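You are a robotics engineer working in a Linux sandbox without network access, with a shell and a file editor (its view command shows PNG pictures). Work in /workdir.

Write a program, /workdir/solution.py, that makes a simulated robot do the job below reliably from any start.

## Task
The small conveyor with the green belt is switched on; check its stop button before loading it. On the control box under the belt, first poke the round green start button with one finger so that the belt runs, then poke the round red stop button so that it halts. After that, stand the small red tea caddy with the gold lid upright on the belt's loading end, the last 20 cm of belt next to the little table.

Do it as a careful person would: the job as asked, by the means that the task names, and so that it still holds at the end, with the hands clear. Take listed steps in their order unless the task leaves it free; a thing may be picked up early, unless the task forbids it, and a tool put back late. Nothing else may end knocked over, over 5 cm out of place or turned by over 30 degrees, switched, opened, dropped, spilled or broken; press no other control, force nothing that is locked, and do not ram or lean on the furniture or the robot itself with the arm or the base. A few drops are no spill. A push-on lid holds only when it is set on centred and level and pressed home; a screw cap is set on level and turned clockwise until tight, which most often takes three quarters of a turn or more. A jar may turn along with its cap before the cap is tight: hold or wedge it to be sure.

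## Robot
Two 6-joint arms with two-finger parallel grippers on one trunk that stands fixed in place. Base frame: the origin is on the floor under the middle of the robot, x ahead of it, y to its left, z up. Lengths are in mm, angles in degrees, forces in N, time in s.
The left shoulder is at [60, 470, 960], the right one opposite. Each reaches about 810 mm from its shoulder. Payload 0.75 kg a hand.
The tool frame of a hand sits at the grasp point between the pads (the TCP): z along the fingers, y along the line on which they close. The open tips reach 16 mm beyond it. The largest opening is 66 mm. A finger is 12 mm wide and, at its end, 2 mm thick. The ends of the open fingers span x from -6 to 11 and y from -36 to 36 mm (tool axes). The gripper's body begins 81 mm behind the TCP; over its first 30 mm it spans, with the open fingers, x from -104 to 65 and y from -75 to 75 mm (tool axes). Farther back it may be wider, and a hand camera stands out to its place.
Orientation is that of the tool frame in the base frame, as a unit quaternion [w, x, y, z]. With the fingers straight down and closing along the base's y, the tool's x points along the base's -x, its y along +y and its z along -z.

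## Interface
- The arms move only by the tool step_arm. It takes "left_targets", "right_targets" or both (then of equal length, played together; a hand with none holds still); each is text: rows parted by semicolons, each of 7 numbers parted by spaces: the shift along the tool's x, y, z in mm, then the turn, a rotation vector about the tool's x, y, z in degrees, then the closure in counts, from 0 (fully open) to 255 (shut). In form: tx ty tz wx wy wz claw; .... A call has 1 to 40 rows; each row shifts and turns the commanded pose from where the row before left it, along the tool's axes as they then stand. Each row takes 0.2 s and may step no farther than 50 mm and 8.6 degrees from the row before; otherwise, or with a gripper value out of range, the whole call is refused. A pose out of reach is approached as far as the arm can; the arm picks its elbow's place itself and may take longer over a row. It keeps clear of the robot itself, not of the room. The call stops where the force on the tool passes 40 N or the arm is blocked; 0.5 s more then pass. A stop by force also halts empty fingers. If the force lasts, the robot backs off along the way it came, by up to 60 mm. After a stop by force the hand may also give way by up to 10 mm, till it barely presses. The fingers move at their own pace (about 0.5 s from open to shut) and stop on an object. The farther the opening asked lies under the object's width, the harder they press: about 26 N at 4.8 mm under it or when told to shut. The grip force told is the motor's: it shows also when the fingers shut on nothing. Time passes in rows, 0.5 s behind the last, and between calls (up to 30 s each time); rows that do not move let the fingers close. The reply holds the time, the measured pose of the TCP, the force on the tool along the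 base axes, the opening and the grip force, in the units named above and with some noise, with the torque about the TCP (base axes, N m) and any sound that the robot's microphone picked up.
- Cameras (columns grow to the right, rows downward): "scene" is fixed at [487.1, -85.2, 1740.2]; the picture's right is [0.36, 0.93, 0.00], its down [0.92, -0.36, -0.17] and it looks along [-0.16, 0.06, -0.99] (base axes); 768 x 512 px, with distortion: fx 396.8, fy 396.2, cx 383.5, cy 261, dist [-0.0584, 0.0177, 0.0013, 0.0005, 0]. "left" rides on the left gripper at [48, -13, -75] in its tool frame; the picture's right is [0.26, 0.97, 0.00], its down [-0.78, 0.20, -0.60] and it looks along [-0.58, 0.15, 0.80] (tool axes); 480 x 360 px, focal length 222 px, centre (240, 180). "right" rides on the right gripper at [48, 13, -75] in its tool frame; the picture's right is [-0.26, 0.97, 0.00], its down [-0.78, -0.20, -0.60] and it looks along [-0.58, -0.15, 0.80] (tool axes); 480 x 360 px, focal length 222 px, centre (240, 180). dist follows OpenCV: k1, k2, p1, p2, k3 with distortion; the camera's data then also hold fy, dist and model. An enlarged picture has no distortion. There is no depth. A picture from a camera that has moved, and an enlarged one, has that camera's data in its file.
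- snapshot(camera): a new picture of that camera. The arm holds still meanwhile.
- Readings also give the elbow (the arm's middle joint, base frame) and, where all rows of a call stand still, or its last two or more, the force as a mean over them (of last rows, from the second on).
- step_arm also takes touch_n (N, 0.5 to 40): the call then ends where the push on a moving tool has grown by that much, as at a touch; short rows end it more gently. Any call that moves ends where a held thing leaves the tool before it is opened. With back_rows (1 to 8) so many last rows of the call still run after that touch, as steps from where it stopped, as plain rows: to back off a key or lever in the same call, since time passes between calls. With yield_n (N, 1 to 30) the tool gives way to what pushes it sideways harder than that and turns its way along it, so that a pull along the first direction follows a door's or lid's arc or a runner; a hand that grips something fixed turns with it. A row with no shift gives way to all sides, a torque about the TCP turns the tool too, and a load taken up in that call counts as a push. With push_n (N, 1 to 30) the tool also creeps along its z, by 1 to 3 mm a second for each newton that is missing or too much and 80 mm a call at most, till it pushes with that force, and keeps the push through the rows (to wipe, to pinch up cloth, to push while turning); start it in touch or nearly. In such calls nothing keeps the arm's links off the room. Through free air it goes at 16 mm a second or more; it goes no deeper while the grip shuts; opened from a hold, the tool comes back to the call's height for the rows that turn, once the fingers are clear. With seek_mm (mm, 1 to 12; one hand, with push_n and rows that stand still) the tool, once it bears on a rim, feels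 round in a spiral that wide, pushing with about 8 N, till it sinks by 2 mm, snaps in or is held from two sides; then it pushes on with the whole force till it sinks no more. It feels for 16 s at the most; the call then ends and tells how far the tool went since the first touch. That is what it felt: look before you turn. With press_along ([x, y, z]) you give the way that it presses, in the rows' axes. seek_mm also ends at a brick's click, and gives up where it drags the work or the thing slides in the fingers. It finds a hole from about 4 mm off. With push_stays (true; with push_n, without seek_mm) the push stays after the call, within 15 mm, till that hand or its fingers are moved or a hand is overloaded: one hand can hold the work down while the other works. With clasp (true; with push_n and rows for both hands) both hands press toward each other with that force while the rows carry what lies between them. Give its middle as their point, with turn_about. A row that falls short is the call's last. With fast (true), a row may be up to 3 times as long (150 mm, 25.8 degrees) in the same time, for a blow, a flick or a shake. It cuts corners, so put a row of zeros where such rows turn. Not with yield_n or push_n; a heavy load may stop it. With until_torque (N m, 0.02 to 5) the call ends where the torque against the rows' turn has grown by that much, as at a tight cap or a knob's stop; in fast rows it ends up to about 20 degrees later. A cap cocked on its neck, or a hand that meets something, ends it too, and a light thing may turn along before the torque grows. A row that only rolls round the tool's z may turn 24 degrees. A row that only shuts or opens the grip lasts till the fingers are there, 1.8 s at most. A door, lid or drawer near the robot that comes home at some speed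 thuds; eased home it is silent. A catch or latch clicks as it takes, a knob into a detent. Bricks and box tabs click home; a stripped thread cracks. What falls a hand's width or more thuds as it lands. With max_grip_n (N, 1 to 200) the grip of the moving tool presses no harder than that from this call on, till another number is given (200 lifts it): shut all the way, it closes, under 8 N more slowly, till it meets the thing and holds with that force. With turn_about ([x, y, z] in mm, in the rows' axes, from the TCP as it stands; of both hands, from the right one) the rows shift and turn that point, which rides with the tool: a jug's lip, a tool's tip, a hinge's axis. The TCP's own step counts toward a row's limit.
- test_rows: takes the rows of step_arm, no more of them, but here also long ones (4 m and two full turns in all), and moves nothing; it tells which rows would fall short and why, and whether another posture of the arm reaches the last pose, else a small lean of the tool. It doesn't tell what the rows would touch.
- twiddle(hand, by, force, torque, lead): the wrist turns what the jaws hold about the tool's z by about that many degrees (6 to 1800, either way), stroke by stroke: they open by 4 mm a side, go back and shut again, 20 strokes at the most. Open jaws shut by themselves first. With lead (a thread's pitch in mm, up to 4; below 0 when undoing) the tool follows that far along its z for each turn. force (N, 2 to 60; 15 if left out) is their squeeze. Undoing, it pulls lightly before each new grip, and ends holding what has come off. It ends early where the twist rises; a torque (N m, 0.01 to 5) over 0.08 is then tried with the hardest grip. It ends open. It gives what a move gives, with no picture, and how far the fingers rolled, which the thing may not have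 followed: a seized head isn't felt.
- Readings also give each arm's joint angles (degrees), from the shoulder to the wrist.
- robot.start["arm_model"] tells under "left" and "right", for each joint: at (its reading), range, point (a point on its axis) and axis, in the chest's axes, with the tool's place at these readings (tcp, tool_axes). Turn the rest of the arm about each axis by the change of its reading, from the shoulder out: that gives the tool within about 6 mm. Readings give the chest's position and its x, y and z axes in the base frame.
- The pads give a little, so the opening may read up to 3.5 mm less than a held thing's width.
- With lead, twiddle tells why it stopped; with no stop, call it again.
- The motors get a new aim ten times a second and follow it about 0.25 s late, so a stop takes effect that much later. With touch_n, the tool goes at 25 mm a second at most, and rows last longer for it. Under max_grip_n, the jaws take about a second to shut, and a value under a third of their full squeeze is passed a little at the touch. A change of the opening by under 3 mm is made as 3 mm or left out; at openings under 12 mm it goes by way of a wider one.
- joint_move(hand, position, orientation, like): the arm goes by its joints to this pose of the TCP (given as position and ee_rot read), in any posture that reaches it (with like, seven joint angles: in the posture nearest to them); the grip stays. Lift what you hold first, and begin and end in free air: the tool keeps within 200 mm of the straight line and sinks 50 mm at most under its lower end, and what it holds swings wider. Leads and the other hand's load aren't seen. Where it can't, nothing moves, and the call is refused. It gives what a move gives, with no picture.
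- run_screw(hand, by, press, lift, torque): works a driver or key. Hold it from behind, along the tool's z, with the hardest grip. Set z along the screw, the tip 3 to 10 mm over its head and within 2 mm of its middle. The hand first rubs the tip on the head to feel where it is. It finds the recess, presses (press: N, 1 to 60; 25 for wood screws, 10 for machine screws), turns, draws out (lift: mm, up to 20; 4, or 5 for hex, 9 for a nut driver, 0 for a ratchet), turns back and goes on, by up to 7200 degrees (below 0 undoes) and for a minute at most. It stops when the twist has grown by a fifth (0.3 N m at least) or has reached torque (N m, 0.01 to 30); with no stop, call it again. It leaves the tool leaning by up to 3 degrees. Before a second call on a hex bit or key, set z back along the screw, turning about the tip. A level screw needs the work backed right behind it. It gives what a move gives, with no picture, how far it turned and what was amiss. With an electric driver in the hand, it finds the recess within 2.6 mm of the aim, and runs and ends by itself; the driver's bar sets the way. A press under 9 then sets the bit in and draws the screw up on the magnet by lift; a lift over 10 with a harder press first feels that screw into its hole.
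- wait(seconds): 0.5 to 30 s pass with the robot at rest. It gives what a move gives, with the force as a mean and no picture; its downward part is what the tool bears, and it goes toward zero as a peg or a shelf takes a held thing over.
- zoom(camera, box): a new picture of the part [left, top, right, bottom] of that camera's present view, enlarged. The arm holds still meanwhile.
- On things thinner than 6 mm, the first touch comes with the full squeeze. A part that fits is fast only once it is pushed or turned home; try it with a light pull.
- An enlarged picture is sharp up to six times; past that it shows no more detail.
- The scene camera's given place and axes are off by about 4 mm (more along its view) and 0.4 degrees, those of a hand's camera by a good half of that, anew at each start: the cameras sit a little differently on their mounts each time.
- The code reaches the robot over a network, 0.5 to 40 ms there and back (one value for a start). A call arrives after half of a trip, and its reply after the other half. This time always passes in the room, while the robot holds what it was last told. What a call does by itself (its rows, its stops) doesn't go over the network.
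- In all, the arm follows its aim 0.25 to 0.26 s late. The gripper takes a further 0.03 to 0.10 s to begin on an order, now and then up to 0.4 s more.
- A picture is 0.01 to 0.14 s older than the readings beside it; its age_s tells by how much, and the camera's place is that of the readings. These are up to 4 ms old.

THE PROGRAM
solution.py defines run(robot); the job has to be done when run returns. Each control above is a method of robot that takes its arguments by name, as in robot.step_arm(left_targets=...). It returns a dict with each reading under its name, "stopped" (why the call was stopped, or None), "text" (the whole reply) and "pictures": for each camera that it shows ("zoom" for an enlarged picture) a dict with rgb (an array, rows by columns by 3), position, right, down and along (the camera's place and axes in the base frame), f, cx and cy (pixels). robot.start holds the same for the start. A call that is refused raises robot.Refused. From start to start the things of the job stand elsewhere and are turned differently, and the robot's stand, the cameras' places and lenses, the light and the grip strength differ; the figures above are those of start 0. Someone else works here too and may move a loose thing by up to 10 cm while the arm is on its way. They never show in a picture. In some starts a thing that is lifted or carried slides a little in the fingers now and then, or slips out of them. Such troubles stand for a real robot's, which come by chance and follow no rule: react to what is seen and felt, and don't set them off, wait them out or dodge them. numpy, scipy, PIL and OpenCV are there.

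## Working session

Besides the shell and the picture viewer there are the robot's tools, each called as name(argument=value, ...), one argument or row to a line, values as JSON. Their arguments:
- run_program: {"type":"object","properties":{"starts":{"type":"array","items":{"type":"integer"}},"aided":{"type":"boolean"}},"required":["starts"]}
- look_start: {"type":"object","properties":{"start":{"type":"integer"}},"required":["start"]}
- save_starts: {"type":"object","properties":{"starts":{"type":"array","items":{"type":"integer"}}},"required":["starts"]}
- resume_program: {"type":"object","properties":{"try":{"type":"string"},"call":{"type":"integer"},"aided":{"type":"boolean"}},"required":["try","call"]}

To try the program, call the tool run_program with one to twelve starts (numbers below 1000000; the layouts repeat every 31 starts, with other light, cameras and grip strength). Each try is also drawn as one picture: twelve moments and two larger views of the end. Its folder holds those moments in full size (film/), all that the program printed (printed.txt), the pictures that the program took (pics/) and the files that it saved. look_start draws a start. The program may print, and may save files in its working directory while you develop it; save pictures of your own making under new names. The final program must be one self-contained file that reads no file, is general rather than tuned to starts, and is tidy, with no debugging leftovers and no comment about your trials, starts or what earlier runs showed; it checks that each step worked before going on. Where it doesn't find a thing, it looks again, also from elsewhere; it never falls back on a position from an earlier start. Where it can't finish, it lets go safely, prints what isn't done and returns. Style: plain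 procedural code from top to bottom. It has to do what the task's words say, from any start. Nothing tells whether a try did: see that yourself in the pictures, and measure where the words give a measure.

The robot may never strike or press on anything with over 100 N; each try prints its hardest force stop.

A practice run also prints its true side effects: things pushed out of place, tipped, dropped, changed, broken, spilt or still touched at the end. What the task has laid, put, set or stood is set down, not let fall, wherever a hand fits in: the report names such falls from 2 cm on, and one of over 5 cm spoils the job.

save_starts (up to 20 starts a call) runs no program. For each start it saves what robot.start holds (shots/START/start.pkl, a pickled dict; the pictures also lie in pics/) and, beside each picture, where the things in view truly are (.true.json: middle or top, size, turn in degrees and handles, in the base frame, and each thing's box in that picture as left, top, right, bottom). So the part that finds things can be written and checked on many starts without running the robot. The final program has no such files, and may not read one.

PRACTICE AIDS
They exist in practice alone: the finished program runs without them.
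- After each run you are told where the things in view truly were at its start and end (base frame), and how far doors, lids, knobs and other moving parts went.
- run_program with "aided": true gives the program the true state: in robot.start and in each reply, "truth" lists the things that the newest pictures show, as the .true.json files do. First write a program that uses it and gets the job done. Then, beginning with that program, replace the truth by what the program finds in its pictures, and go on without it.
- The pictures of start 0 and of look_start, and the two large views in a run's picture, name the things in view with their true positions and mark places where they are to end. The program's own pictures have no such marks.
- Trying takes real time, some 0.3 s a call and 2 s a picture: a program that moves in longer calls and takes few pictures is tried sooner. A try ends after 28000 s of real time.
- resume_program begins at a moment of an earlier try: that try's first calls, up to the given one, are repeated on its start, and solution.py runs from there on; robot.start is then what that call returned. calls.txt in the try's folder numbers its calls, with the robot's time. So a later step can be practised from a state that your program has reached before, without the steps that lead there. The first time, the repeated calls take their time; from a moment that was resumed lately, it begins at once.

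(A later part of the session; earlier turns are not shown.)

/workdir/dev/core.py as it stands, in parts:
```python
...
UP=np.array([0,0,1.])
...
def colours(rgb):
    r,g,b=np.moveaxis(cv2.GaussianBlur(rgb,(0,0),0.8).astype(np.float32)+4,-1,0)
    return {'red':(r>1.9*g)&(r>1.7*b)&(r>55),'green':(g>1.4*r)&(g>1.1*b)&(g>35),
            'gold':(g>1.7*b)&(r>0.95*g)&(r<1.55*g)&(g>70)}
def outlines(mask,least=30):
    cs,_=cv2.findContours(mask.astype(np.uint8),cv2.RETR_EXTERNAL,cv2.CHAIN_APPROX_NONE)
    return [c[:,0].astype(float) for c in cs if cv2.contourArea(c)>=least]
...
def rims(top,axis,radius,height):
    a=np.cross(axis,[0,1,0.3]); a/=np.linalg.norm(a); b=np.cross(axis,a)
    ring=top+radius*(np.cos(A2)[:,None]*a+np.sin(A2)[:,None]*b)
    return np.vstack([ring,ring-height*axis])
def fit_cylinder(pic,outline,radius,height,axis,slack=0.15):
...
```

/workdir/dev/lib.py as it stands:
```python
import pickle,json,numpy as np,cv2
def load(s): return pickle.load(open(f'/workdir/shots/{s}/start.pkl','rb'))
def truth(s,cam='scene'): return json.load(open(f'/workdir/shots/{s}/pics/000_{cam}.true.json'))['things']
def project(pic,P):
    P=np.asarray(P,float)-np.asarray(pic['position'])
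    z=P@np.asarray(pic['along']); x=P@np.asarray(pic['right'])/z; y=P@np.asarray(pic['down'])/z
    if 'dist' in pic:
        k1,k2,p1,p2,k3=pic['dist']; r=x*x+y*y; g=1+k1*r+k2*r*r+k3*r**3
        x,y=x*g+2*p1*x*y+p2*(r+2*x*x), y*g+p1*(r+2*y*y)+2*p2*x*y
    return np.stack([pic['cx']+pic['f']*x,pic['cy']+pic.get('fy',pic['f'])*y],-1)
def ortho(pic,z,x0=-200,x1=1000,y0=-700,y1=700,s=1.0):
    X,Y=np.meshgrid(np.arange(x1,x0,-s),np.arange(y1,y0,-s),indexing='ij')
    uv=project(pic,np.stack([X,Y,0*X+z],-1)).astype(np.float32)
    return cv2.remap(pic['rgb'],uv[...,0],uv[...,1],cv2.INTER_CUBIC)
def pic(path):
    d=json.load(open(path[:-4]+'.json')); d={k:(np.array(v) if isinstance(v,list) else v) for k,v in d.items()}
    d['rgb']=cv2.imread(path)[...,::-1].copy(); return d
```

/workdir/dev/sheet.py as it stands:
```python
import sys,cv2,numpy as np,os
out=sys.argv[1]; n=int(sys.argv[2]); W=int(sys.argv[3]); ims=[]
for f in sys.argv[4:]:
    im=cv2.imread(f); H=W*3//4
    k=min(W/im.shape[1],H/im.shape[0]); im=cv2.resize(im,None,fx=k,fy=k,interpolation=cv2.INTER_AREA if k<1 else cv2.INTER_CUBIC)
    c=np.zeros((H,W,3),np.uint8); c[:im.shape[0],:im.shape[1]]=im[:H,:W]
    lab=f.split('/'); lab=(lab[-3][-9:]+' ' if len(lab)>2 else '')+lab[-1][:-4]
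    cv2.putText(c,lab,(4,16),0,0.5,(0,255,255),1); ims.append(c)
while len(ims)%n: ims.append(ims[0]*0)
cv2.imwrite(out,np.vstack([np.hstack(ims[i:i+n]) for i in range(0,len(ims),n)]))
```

run_program(
  starts=[0],
  aided=true,
)

```text
start 0: the program ran to its end; ended at 41 s after 81 calls; force stops 0; side effects: none; picture: runs/006_start0/film.png
truly, at the start (base frame, mm): date coder start button middle [418.0, -150.0, 708.0], slid to -0.0 (shut 0.0, open 5.0); date coder stop button middle [418.0, -200.0, 708.0], slid to -0.0 (shut 0.0, open 5.0); small tea caddy middle [381.0, 247.0, 818.0], turned 142.0 degrees; date coder infeed top [620.0, -120.0, 800.0], turned -90.0 degrees; date coder power switch middle [413.0, -80.0, 700.0], turned to 90.0 degrees (shut 0.0, open 90.0); ink cartridge middle [430.0, -660.0, 832.0], turned -90.0 degrees; packed tea box middle [680.0, 210.0, 830.0], turned -177.0 degrees
truly, at the end (base frame, mm): date coder start button middle [418.0, -150.0, 708.0], slid to -0.0 (shut 0.0, open 5.0); date coder stop button middle [418.0, -200.0, 708.0], slid to -0.0 (shut 0.0, open 5.0); small tea caddy middle [381.0, 247.0, 818.0], turned 142.0 degrees; date coder infeed top [620.0, -120.0, 800.0], turned -90.0 degrees; small tea caddy middle [440.0, 457.0, 818.0], turned 90.0 degrees; date coder power switch middle [413.0, -80.0, 700.0], turned to 90.0 degrees (shut 0.0, open 90.0); packed tea box middle [680.0, 325.0, 830.0], turned -180.0 degrees; packed tea box middle [680.0, 210.0, 830.0], turned -177.0 degrees; packed tea box middle [680.0, 440.0, 830.0], turned -177.0 degrees; ink cartridge middle [430.0, -660.0, 832.0], turned -90.0 degrees; packed tea box middle [680.0, 555.0, 830.0], turned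 177.0 degrees
truly, parts that move: date coder start button slides from 0 (shut) to 5 (open) mm: -0 at the start, -0 to 5 on the way, -0 at the end; date coder stop button slides from 0 (shut) to 5 (open) mm: -0 at the start, -0 to 5 on the way, -0 at the end; date coder power switch turns from 0 (shut) to 90 (open) degrees: 90 at the start, 90 to 90 on the way, 90 at the end
-2.2] F=[4.8, 7.7, -13.8] w=66.0 stop=None [] [-0.0, -0.0]
[]
t=21.1 p=[ 356.6 -230.8  742. ] err=[ 1.6 -3.   9.6] F=[-5.9, -7.6, 9.0] w=66.0 stop=None [] [-0.0, -0.0]
t=21.9 p=[ 355.8 -227.1  732. ] err=[ 0.8  0.7 -0.4] F=[-5.8, -5.9, 8.4] w=66.0 stop=None [] [-0.0, -0.0]
   found red (array([ 440.9, -227.1,  705.1]), array([-100.,    0.,    6.]), np.float64(0.11))
t=22.9 p=[ 393.2 -223.1  724.6] err=[-2.2  2.3  0.4] F=[-8.0, -4.5, 8.2] w=66.0 stop=None [] [-0.0, -0.0]
t=23.6 p=[ 395.4 -224.3  723.9] err=[-0.   1.1 -0.3] F=[-8.4, -5.5, 9.2] w=66.0 stop=None [] [-0.0, -0.0]
   found red (array([ 438.2, -223.3,  706.2]), array([-100.,   -2.,    6.]), np.float64(0.14))
t=24.4 p=[ 404.1 -214.1  715.4] err=[  6.4 -12.4   2.2] F=[-7.0, -17.1, 12.5] w=66.0 stop=None ['heard: click'] [-0.0, -0.0]
t=25.2 p=[ 400.  -210.1  707.8] err=[ 2.3 -8.4 -5.4] F=[-4.3, -22.8, 16.1] w=66.0 stop=None [] [-0.0, -0.0]
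t=25.9 p=[ 400.  -209.9  707.9] err=[ 2.3 -8.2 -5.3] F=[0.0, -25.1, 11.6] w=66.0 stop=None [] [-0.0, -0.0]
t=26.7 p=[ 398.5 -208.7  707.1] err=[-4.5  1.2 -0.8] F=[-3.8, -20.6, 4.0] w=66.0 stop=None [] [-0.0, 0.0]
t=27.4 p=[ 391.8 -184.3  710.9] err=[-9.7 24.4  3.8] F=[-6.5, -4.2, 3.7] w=66.0 stop=None [] [-0.0, -0.0]
t=28.2 p=[ 394.5 -184.2  711.4] err=[-0.3  0.1  0.5] F=[-7.7, -5.6, 3.0] w=66.0 stop=None [] [-0.0, -0.0]
t=28.9 p=[ 398.4 -184.5  712. ] err=[ 0.9 -0.3  0.6] F=[-7.6, -4.9, 4.3] w=66.0 stop=None [] [-0.0, -0.0]
t=29.7 p=[ 400.4 -183.7  712.3] err=[-1.   0.8  0.3] F=[-9.5, -6.1, 5.5] w=65.8 stop=None [] [-0.0, 1.4]
t=30.4 p=[ 402.4 -183.4  712.4] err=[-1.   0.3  0.1] F=[-10.7, -6.3, 6.4] w=65.8 stop=None ['heard: click'] [-0.0, 3.1]
t=31.2 p=[ 405.5 -181.8  713.2] err=[0.1 1.6 0.8] F=[-12.7, -6.6, 7.8] w=65.5 stop=None [] [-0.0, 4.9]
t=31.9 p=[ 406.1 -181.6  712.8] err=[-2.4  0.2 -0.4] F=[-17.5, -7.5, 10.7] w=65.3 stop=None [] [-0.0, 5.0]
t=32.7 p=[ 390.8 -202.4  708. ] err=[ 8.1 -0.7 -5.2] F=[7.5, 5.2, -9.1] w=66.0 stop=None [] [-0.0, -0.0]
t=33.9 p=[ 328.9 -271.1  770.6] err=[-1.1  1.7 -1.8] F=[5.1, 7.8, -13.1] w=66.0 stop=None [] [-0.0, -0.0]
[]
t=36.8 p=[362.  258.4 963.1] err=[-0.5 -1.5 -2.9] F=[12.0, -7.9, 1.6] w=66.0 stop=None [] [-0.0, -0.0]
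t=37.8 p=[374.1 252.5 908.5] err=[ 1.6 -0.5 11.4] F=[0.9, -2.5, 7.0] w=66.0 stop=None [] [-0.0, -0.0]
t=39.5 p=[323.4 288.9 914.6] err=[ 0.3  1.3 -7.7] F=[10.6, -6.6, -2.1] w=66.0 stop=None [] [-0.0, -0.0]
t=40.5 p=[345.2 271.8 887.1] err=[-4.2  2.7  3.1] F=[-8.2, 7.3, 2.8] w=66.0 stop=None [] [-0.0, -0.0]
```

```bash
cd /workdir; head -28 runs/006_start0/printed.txt | cut -c1-200; ls runs/006_start0/pics/*.png | xargs -n1 basename | tr '\n' ' '; python3 dev/sheet.py dev/s.png 5 384 $(ls runs/006_start0/pics/*.png | grep -v 000_ | head -20)
```

```text
t=4.6 p=[ 315.5 -172.5  822.2] err=[ 3.  -4.2  7.1] F=[-5.3, -9.9, 6.0] w=66.0 stop=None [] [-0.0, -0.0]
   found green (array([ 407.2, -175.9,  708.8]), array([-98.,   3.,  20.]), np.float64(0.3))
   found red (array([ 420.5, -224.4,  695.3]), array([-94.,   9.,  34.]), np.float64(0.4))
t=6.1 p=[ 339.  -175.7  745. ] err=[-2.7  3.5 -0.8] F=[-6.9, -6.0, 9.6] w=66.0 stop=None [] [-0.0, -0.0]
t=6.9 p=[ 342.6 -176.9  746.1] err=[0.9 2.3 0.3] F=[-1.3, 0.4, 7.3] w=66.0 stop=None [] [-0.0, -0.0]
   found green (array([ 419.3, -180. ,  710.5]), array([-99.,  -8.,  11.]), np.float64(0.19))
t=7.7 p=[ 370.9 -181.1  730.5] err=[-2.9 -2.7  0.9] F=[-7.7, -7.4, 9.2] w=66.0 stop=None [] [-0.0, -0.0]
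t=8.4 p=[ 375.4 -177.6  728.5] err=[ 1.6  0.8 -1.1] F=[-8.4, -7.0, 9.2] w=66.0 stop=None [] [-0.0, -0.0]
   found green (array([ 421.9, -177.2,  710.4]), array([-98., -13.,  12.]), np.float64(0.22))
t=9.3 p=[ 382.9 -157.8  718.2] err=[ 1.4 -2.3  0.8] F=[-6.5, -8.7, 8.6] w=66.0 stop=None [] [-0.0, -0.0]
t=10.0 p=[ 382.6 -155.4  717.2] err=[ 1.1  0.1 -0.2] F=[-5.7, -9.6, 9.0] w=66.0 stop=None [] [-0.0, -0.0]
t=10.8 p=[ 383.4 -153.1  717.2] err=[-2.2  2.3  0. ] F=[-8.6, -7.6, 8.7] w=66.0 stop=None [] [-0.0, -0.0]
t=11.5 p=[ 385.6 -153.7  717.4] err=[-0.8 -0.6  0.2] F=[-7.7, -7.6, 9.0] w=66.0 stop=None [] [-0.0, -0.0]
t=12.3 p=[ 388.8 -154.   716.5] err=[ 0.2 -0.3 -0.9] F=[-8.1, -7.5, 8.0] w=66.0 stop=None [] [-0.0, -0.0]
t=13.0 p=[ 392.6 -153.7  717. ] err=[0.8 0.3 0.5] F=[-8.2, -7.6, 9.5] w=66.0 stop=None [] [-0.0, -0.0]
t=13.8 p=[ 395.1 -153.2  717.3] err=[-0.5  0.5  0.3] F=[-8.9, -7.0, 8.7] w=66.0 stop=None [] [-0.0, -0.0]
t=14.6 p=[ 397.  -153.   716.9] err=[-1.1  0.2 -0.4] F=[-10.4, -7.8, 10.0] w=65.8 stop=None [] [1.9, -0.0]
t=15.3 p=[ 398.8 -152.8  716.2] err=[-1.2  0.2 -0.7] F=[-11.5, -8.4, 8.8] w=65.8 stop=None ['heard: click'] [3.3, -0.0]
t=16.0 p=[ 400.7 -152.7  716.1] err=[-1.1  0.1 -0.1] F=[-13.3, -9.2, 10.7] w=65.8 stop=None [] [5.0, -0.0]
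t=16.8 p=[ 400.9 -152.   715.2] err=[-2.8  0.7 -0.9] F=[-18.4, -10.1, 12.7] w=65.5 stop=None [] [5.0, -0.0]
t=17.6 p=[ 375.6 -157.6  711.2] err=[ 9.1 -2.1 -6.2] F=[6.2, 5.4, -7.6] w=66.0 stop=None [] [-0.0, -0.0]
t=19.1 p=[ 325.7 -270.5  770.2] err=[-4.3  2.3 -2.2] F=[4.8, 7.7, -13.8] w=66.0 stop=None [] [-0.0, -0.0]
[]
t=21.1 p=[ 356.6 -230.8  742. ] err=[ 1.6 -3.   9.6] F=[-5.9, -7.6, 9.0] w=66.0 stop=None [] [-0.0, -0.0]
t=21.9 p=[ 355.8 -227.1  732. ] err=[ 0.8  0.7 -0.4] F=[-5.8, -5.9, 8.4] w=66.0 stop=None [] [-0.0, -0.0]
   found red (array([ 440.9, -227.1,  705.1]), array([-100.,    0.,    6.]), np.float64(0.11))
t=22.9 p=[ 393.2 -223.1  724.6] err=[-2.2  2.3  0.4] F=[-8.0, -4.5, 8.2] w=66.0 stop=None [] [-0.0, -0.0]
t=23.6 p=[ 395.4 -224.3  723.9] err=[-0.   1.1 -0.3] F=[-8.4, -5.5, 9.2] w=66.0 stop=None [] [-0.0, -0.0]
000_left.png 000_right.png 000_scene.png 003_right.png 004_right.png 005_zoom.png 009_right.png 010_zoom.png 013_right.png 014_zoom.png 017_right.png 018_zoom.png 024_right.png 025_zoom.png 030_right.png 031_zoom.png 034_right.png 035_zoom.png 038_right.png 039_zoom.png 041_zoom.png 045_right.png 046_zoom.png 049_right.png 050_zoom.png 054_right.png 055_zoom.png 061_right.png 062_zoom.png 067_right.png 068_zoom.png 072_right.png 073_zoom.png 075_zoom.png 077_left.png 078_zoom.png 081_left.png 082_zoom.png 084_left.png 085_zoom.png 087_left.png 088_zoom.png 
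```

View /workdir/dev/s.png

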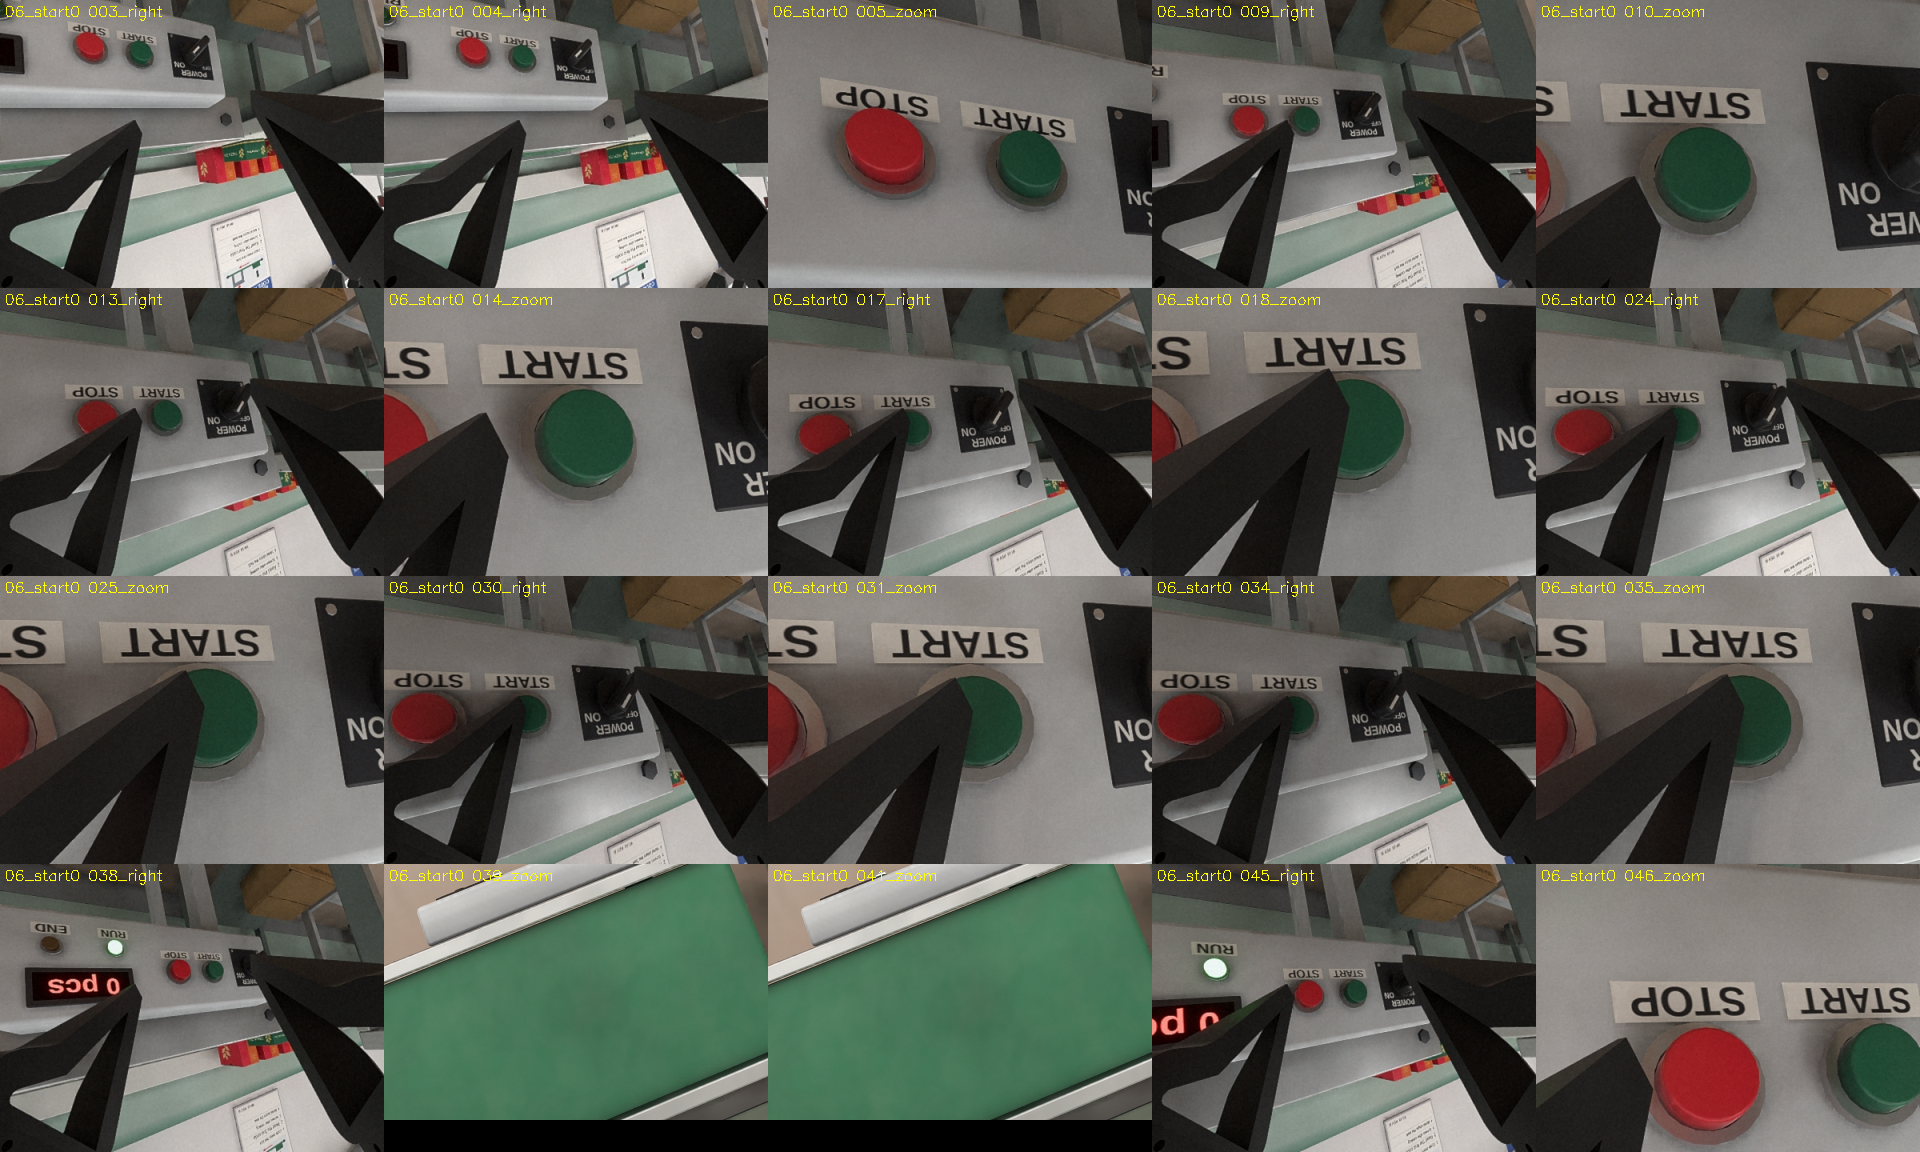

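```bash
cd /workdir; python3 dev/sheet.py dev/s.png 4 480 runs/006_start0/pics/{050_zoom,055_zoom,067_right,072_right,077_left,078_zoom,081_left,082_zoom,084_left,085_zoom,087_left,088_zoom}.png
cat > dev/cal.py <<'E'
import sys; sys.path.insert(0,'/workdir/dev')
from lib import pic; from core import *
np.set_printoptions(precision=2)
# pictures with both buttons whole
P=[pic(f) for f in ['runs/006_start0/pics/005_zoom.png','runs/006_start0/pics/009_right.png','runs/006_start0/pics/045_right.png','runs/005_start0/pics/007_right.png','runs/005_start0/pics/004_right.png','runs/006_start0/pics/038_right.png']]
for p in P:
    C=colours(p['rgb']); O={}
    for col in('green','red'):
        best=None
        for o in outlines(C[col],100):
            c,n,e=fit_cylinder(p,o,11,7,np.array([-1.,0,0]))
            if e<.6 and abs(c[0]-415)<35 and abs(c[2]-705)<30 and -240<c[1]<-160: O[col]=o
    if len(O)<2: print('skip'); continue
    def res(x):
        out=[]
        R=Rotation.from_rotvec(x[3:6]).as_matrix()
        for col,off,r in(('green',0,x[6]),('red',-50,x[7])):
            out.append((project(p,rims(x[:3]+R@[0,off,0],-R[:,0],r,x[8]))@DIRS).max(0)-(O[col]@DIRS).max(0)-.5)
        return np.concatenate(out)
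    s=least_squares(res,[415,-178,708,0,0,0,10,11,7]); print(s.x[:3],np.degrees(s.x[3:6]),s.x[6:],s.fun.std())
p=pic('runs/006_start0/pics/078_zoom.png')
for f in ['078','082','085','088']:
    p=pic(f'runs/006_start0/pics/{f}_zoom.png'); o=max(outlines(colours(p['rgb'])['gold']),key=len)
    for hh in (6,8,10,12):
        c,n,e=fit_cylinder(p,o,24,hh,UP); print(f,hh,c,n,round(e,2))
E
python3 dev/cal.py
```

```text
[ 419.13 -175.06  703.8 ] [ 1.16 10.85 -5.13] [11.47 11.94  9.08] 0.9914044847318623
[ 427.48 -178.3   707.29] [ 0.91  2.22 -4.93] [11.54 12.25  7.14] 0.31299537490195256
[ 437.21 -178.33  706.99] [ 1.03  1.81 -3.44] [11.56 12.77  7.25] 0.2832232743369988
[ 426.27 -176.28  700.93] [-1.1   6.7  -9.06] [11.42 12.17  7.13] 0.34159014588389086
[ 416.63 -172.42  700.75] [ 1.01 13.04 -5.77] [11.53 12.4   7.85] 0.3314029292113512
skip
078 6 [390.19 253.99 833.23] [-0.03 -0.04  1.  ] 0.24
078 8 [390.84 253.73 832.89] [ 0.01 -0.05  1.  ] 0.25
078 10 [391.68 253.4  832.29] [ 0.04 -0.07  1.  ] 0.28
078 12 [392.73 253.   831.29] [ 0.08 -0.08  0.99] 0.33
082 6 [386.26 249.08 831.9 ] [-0.05 -0.03  1.  ] 0.31
082 8 [386.87 248.83 831.78] [-0.01 -0.04  1.  ] 0.32
082 10 [387.63 248.48 831.45] [ 0.02 -0.05  1.  ] 0.34
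082 12 [388.44 247.86 831.02] [ 0.05 -0.09  0.99] 0.39
085 6 [379.47 240.75 833.54] [-0.09  0.01  1.  ] 0.32
085 8 [380.86 239.8  833.34] [-0.05 -0.01  1.  ] 0.26
085 10 [382.62 238.6  832.86] [-0.02 -0.04  1.  ] 0.23
085 12 [384.71 237.17 832.14] [ 0.01 -0.06  1.  ] 0.26
088 6 [378.9  238.01 833.2 ] [-0.08  0.02  1.  ] 0.32
088 8 [380.18 237.14 833.2 ] [-0.05 -0.    1.  ] 0.25
088 10 [381.77 236.08 833.02] [-0.01 -0.02  1.  ] 0.22
088 12 [383.67 234.78 832.63] [ 0.02 -0.05  1.  ] 0.26
```

View /workdir/dev/s.png

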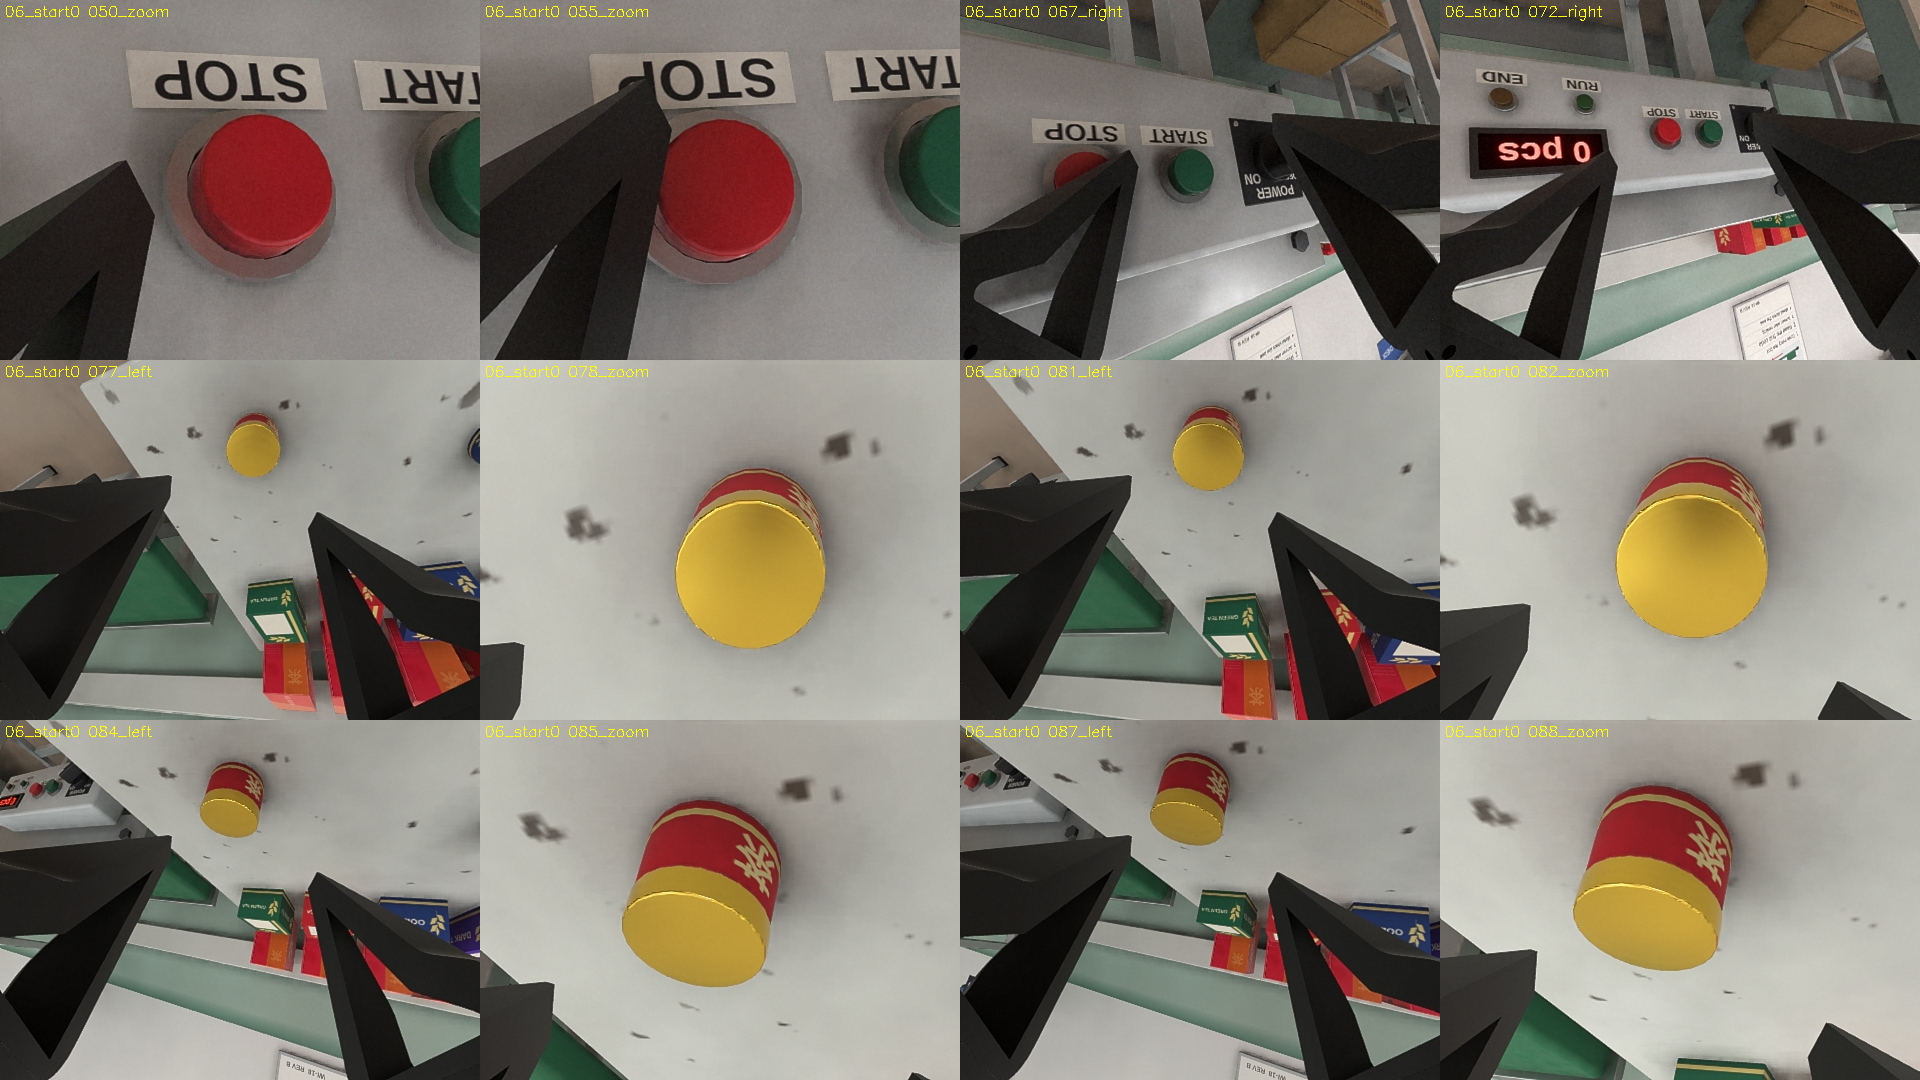

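```bash
cd /workdir; cat > dev/stats.py <<'E'
import sys; sys.path.insert(0,'/workdir/dev')
from lib import *
np.set_printoptions(precision=2,suppress=True,linewidth=200)
def col(p,P,r=2):
    u=np.round(project(p,P)).astype(int); h,w=p['rgb'].shape[:2]
    if not(r<=u[0]<w-r and r<=u[1]<h-r): return np.full(3,np.nan)
    return np.median(p['rgb'][u[1]-r:u[1]+r+1,u[0]-r:u[0]+r+1].reshape(-1,3),0)
S={}
tips=[]
for s in range(40):
    d=load(s); p=d['pictures']['scene']; T=truth(s)
    f=np.array([t for t in T if 'infeed' in t['name']][0]['top']); c=np.array([t for t in T if 'caddy' in t['name']][0]['centre'])
    for n,P in dict(belt=f,lid=c+[0,0,18],table=f+[-60,255,0],table2=f+[-200,420,0],floor=f+[-300,-150,0],gap=f+[0,185,0],wall=f+[200,0,0]).items():
        S.setdefault(n,[]).append(col(p,P))
for n,v in S.items():
    v=np.array(v); v=v[v[:,1]>(60 if n!='gap' else 0)]
    print(n,len(v),'g',np.percentile(v[:,1],[0,10,50,90,100]),'r/g',np.percentile(v[:,0]/v[:,1],[0,10,50,90,100]),'b/g',np.percentile(v[:,2]/v[:,1],[0,10,50,90,100]))
a=np.array(S['floor'])/np.array(S['table']); a=a[np.array(S['floor'])[:,1]>80]
print('floor/table g',np.nanpercentile(a[:,1],[0,10,50,90,100]),'r/b',np.nanpercentile(a[:,0]/a[:,2],[0,10,50,90,100]))
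# fingertips
ims=[]
for h,(u,v) in(('left',(167,112)),('left',(315,150)),('right',(168,150)),('right',(315,112))):
    ims.append(np.hstack([cv2.resize(load(s)['pictures'][h]['rgb'][v-25:v+35,u-30:u+30],None,fx=2,fy=2) for s in range(16)]))
cv2.imwrite('dev/s.png',np.vstack(ims)[...,::-1])
E
python3 dev/stats.py
```

```text
belt 40 g [ 82.   90.  104.  117.2 141. ] r/g [0.5  0.51 0.55 0.58 0.59] b/g [0.67 0.7  0.73 0.77 0.79]
lid 40 g [137.  158.6 185.  218.1 255. ] r/g [1.   1.14 1.2  1.27 1.31] b/g [0.34 0.35 0.37 0.42 0.58]
table 39 g [ 67.  164.4 186.  209.6 249. ] r/g [0.94 0.97 1.   1.04 1.09] b/g [0.9  0.93 0.96 1.01 1.05]
table2 35 g [ 72.  149.4 176.  206.4 228. ] r/g [0.94 0.97 1.01 1.11 1.4 ] b/g [0.39 0.76 0.96 1.   1.04]
floor 38 g [ 61.  114.4 138.  158.6 180. ] r/g [0.98 1.07 1.11 1.17 1.21] b/g [0.82 0.85 0.89 0.94 1.  ]
gap 40 g [34.  47.9 61.5 80.3 99. ] r/g [0.88 0.97 1.12 1.18 1.28] b/g [0.79 0.83 0.86 0.95 1.  ]
wall 40 g [ 68.   79.   94.5 110.  123. ] r/g [0.86 0.89 0.93 0.98 1.02] b/g [0.82 0.85 0.88 0.92 0.95]
floor/table g [0.61 0.67 0.73 0.82 2.22] r/b [1.16 1.17 1.2  1.25 1.31]
```

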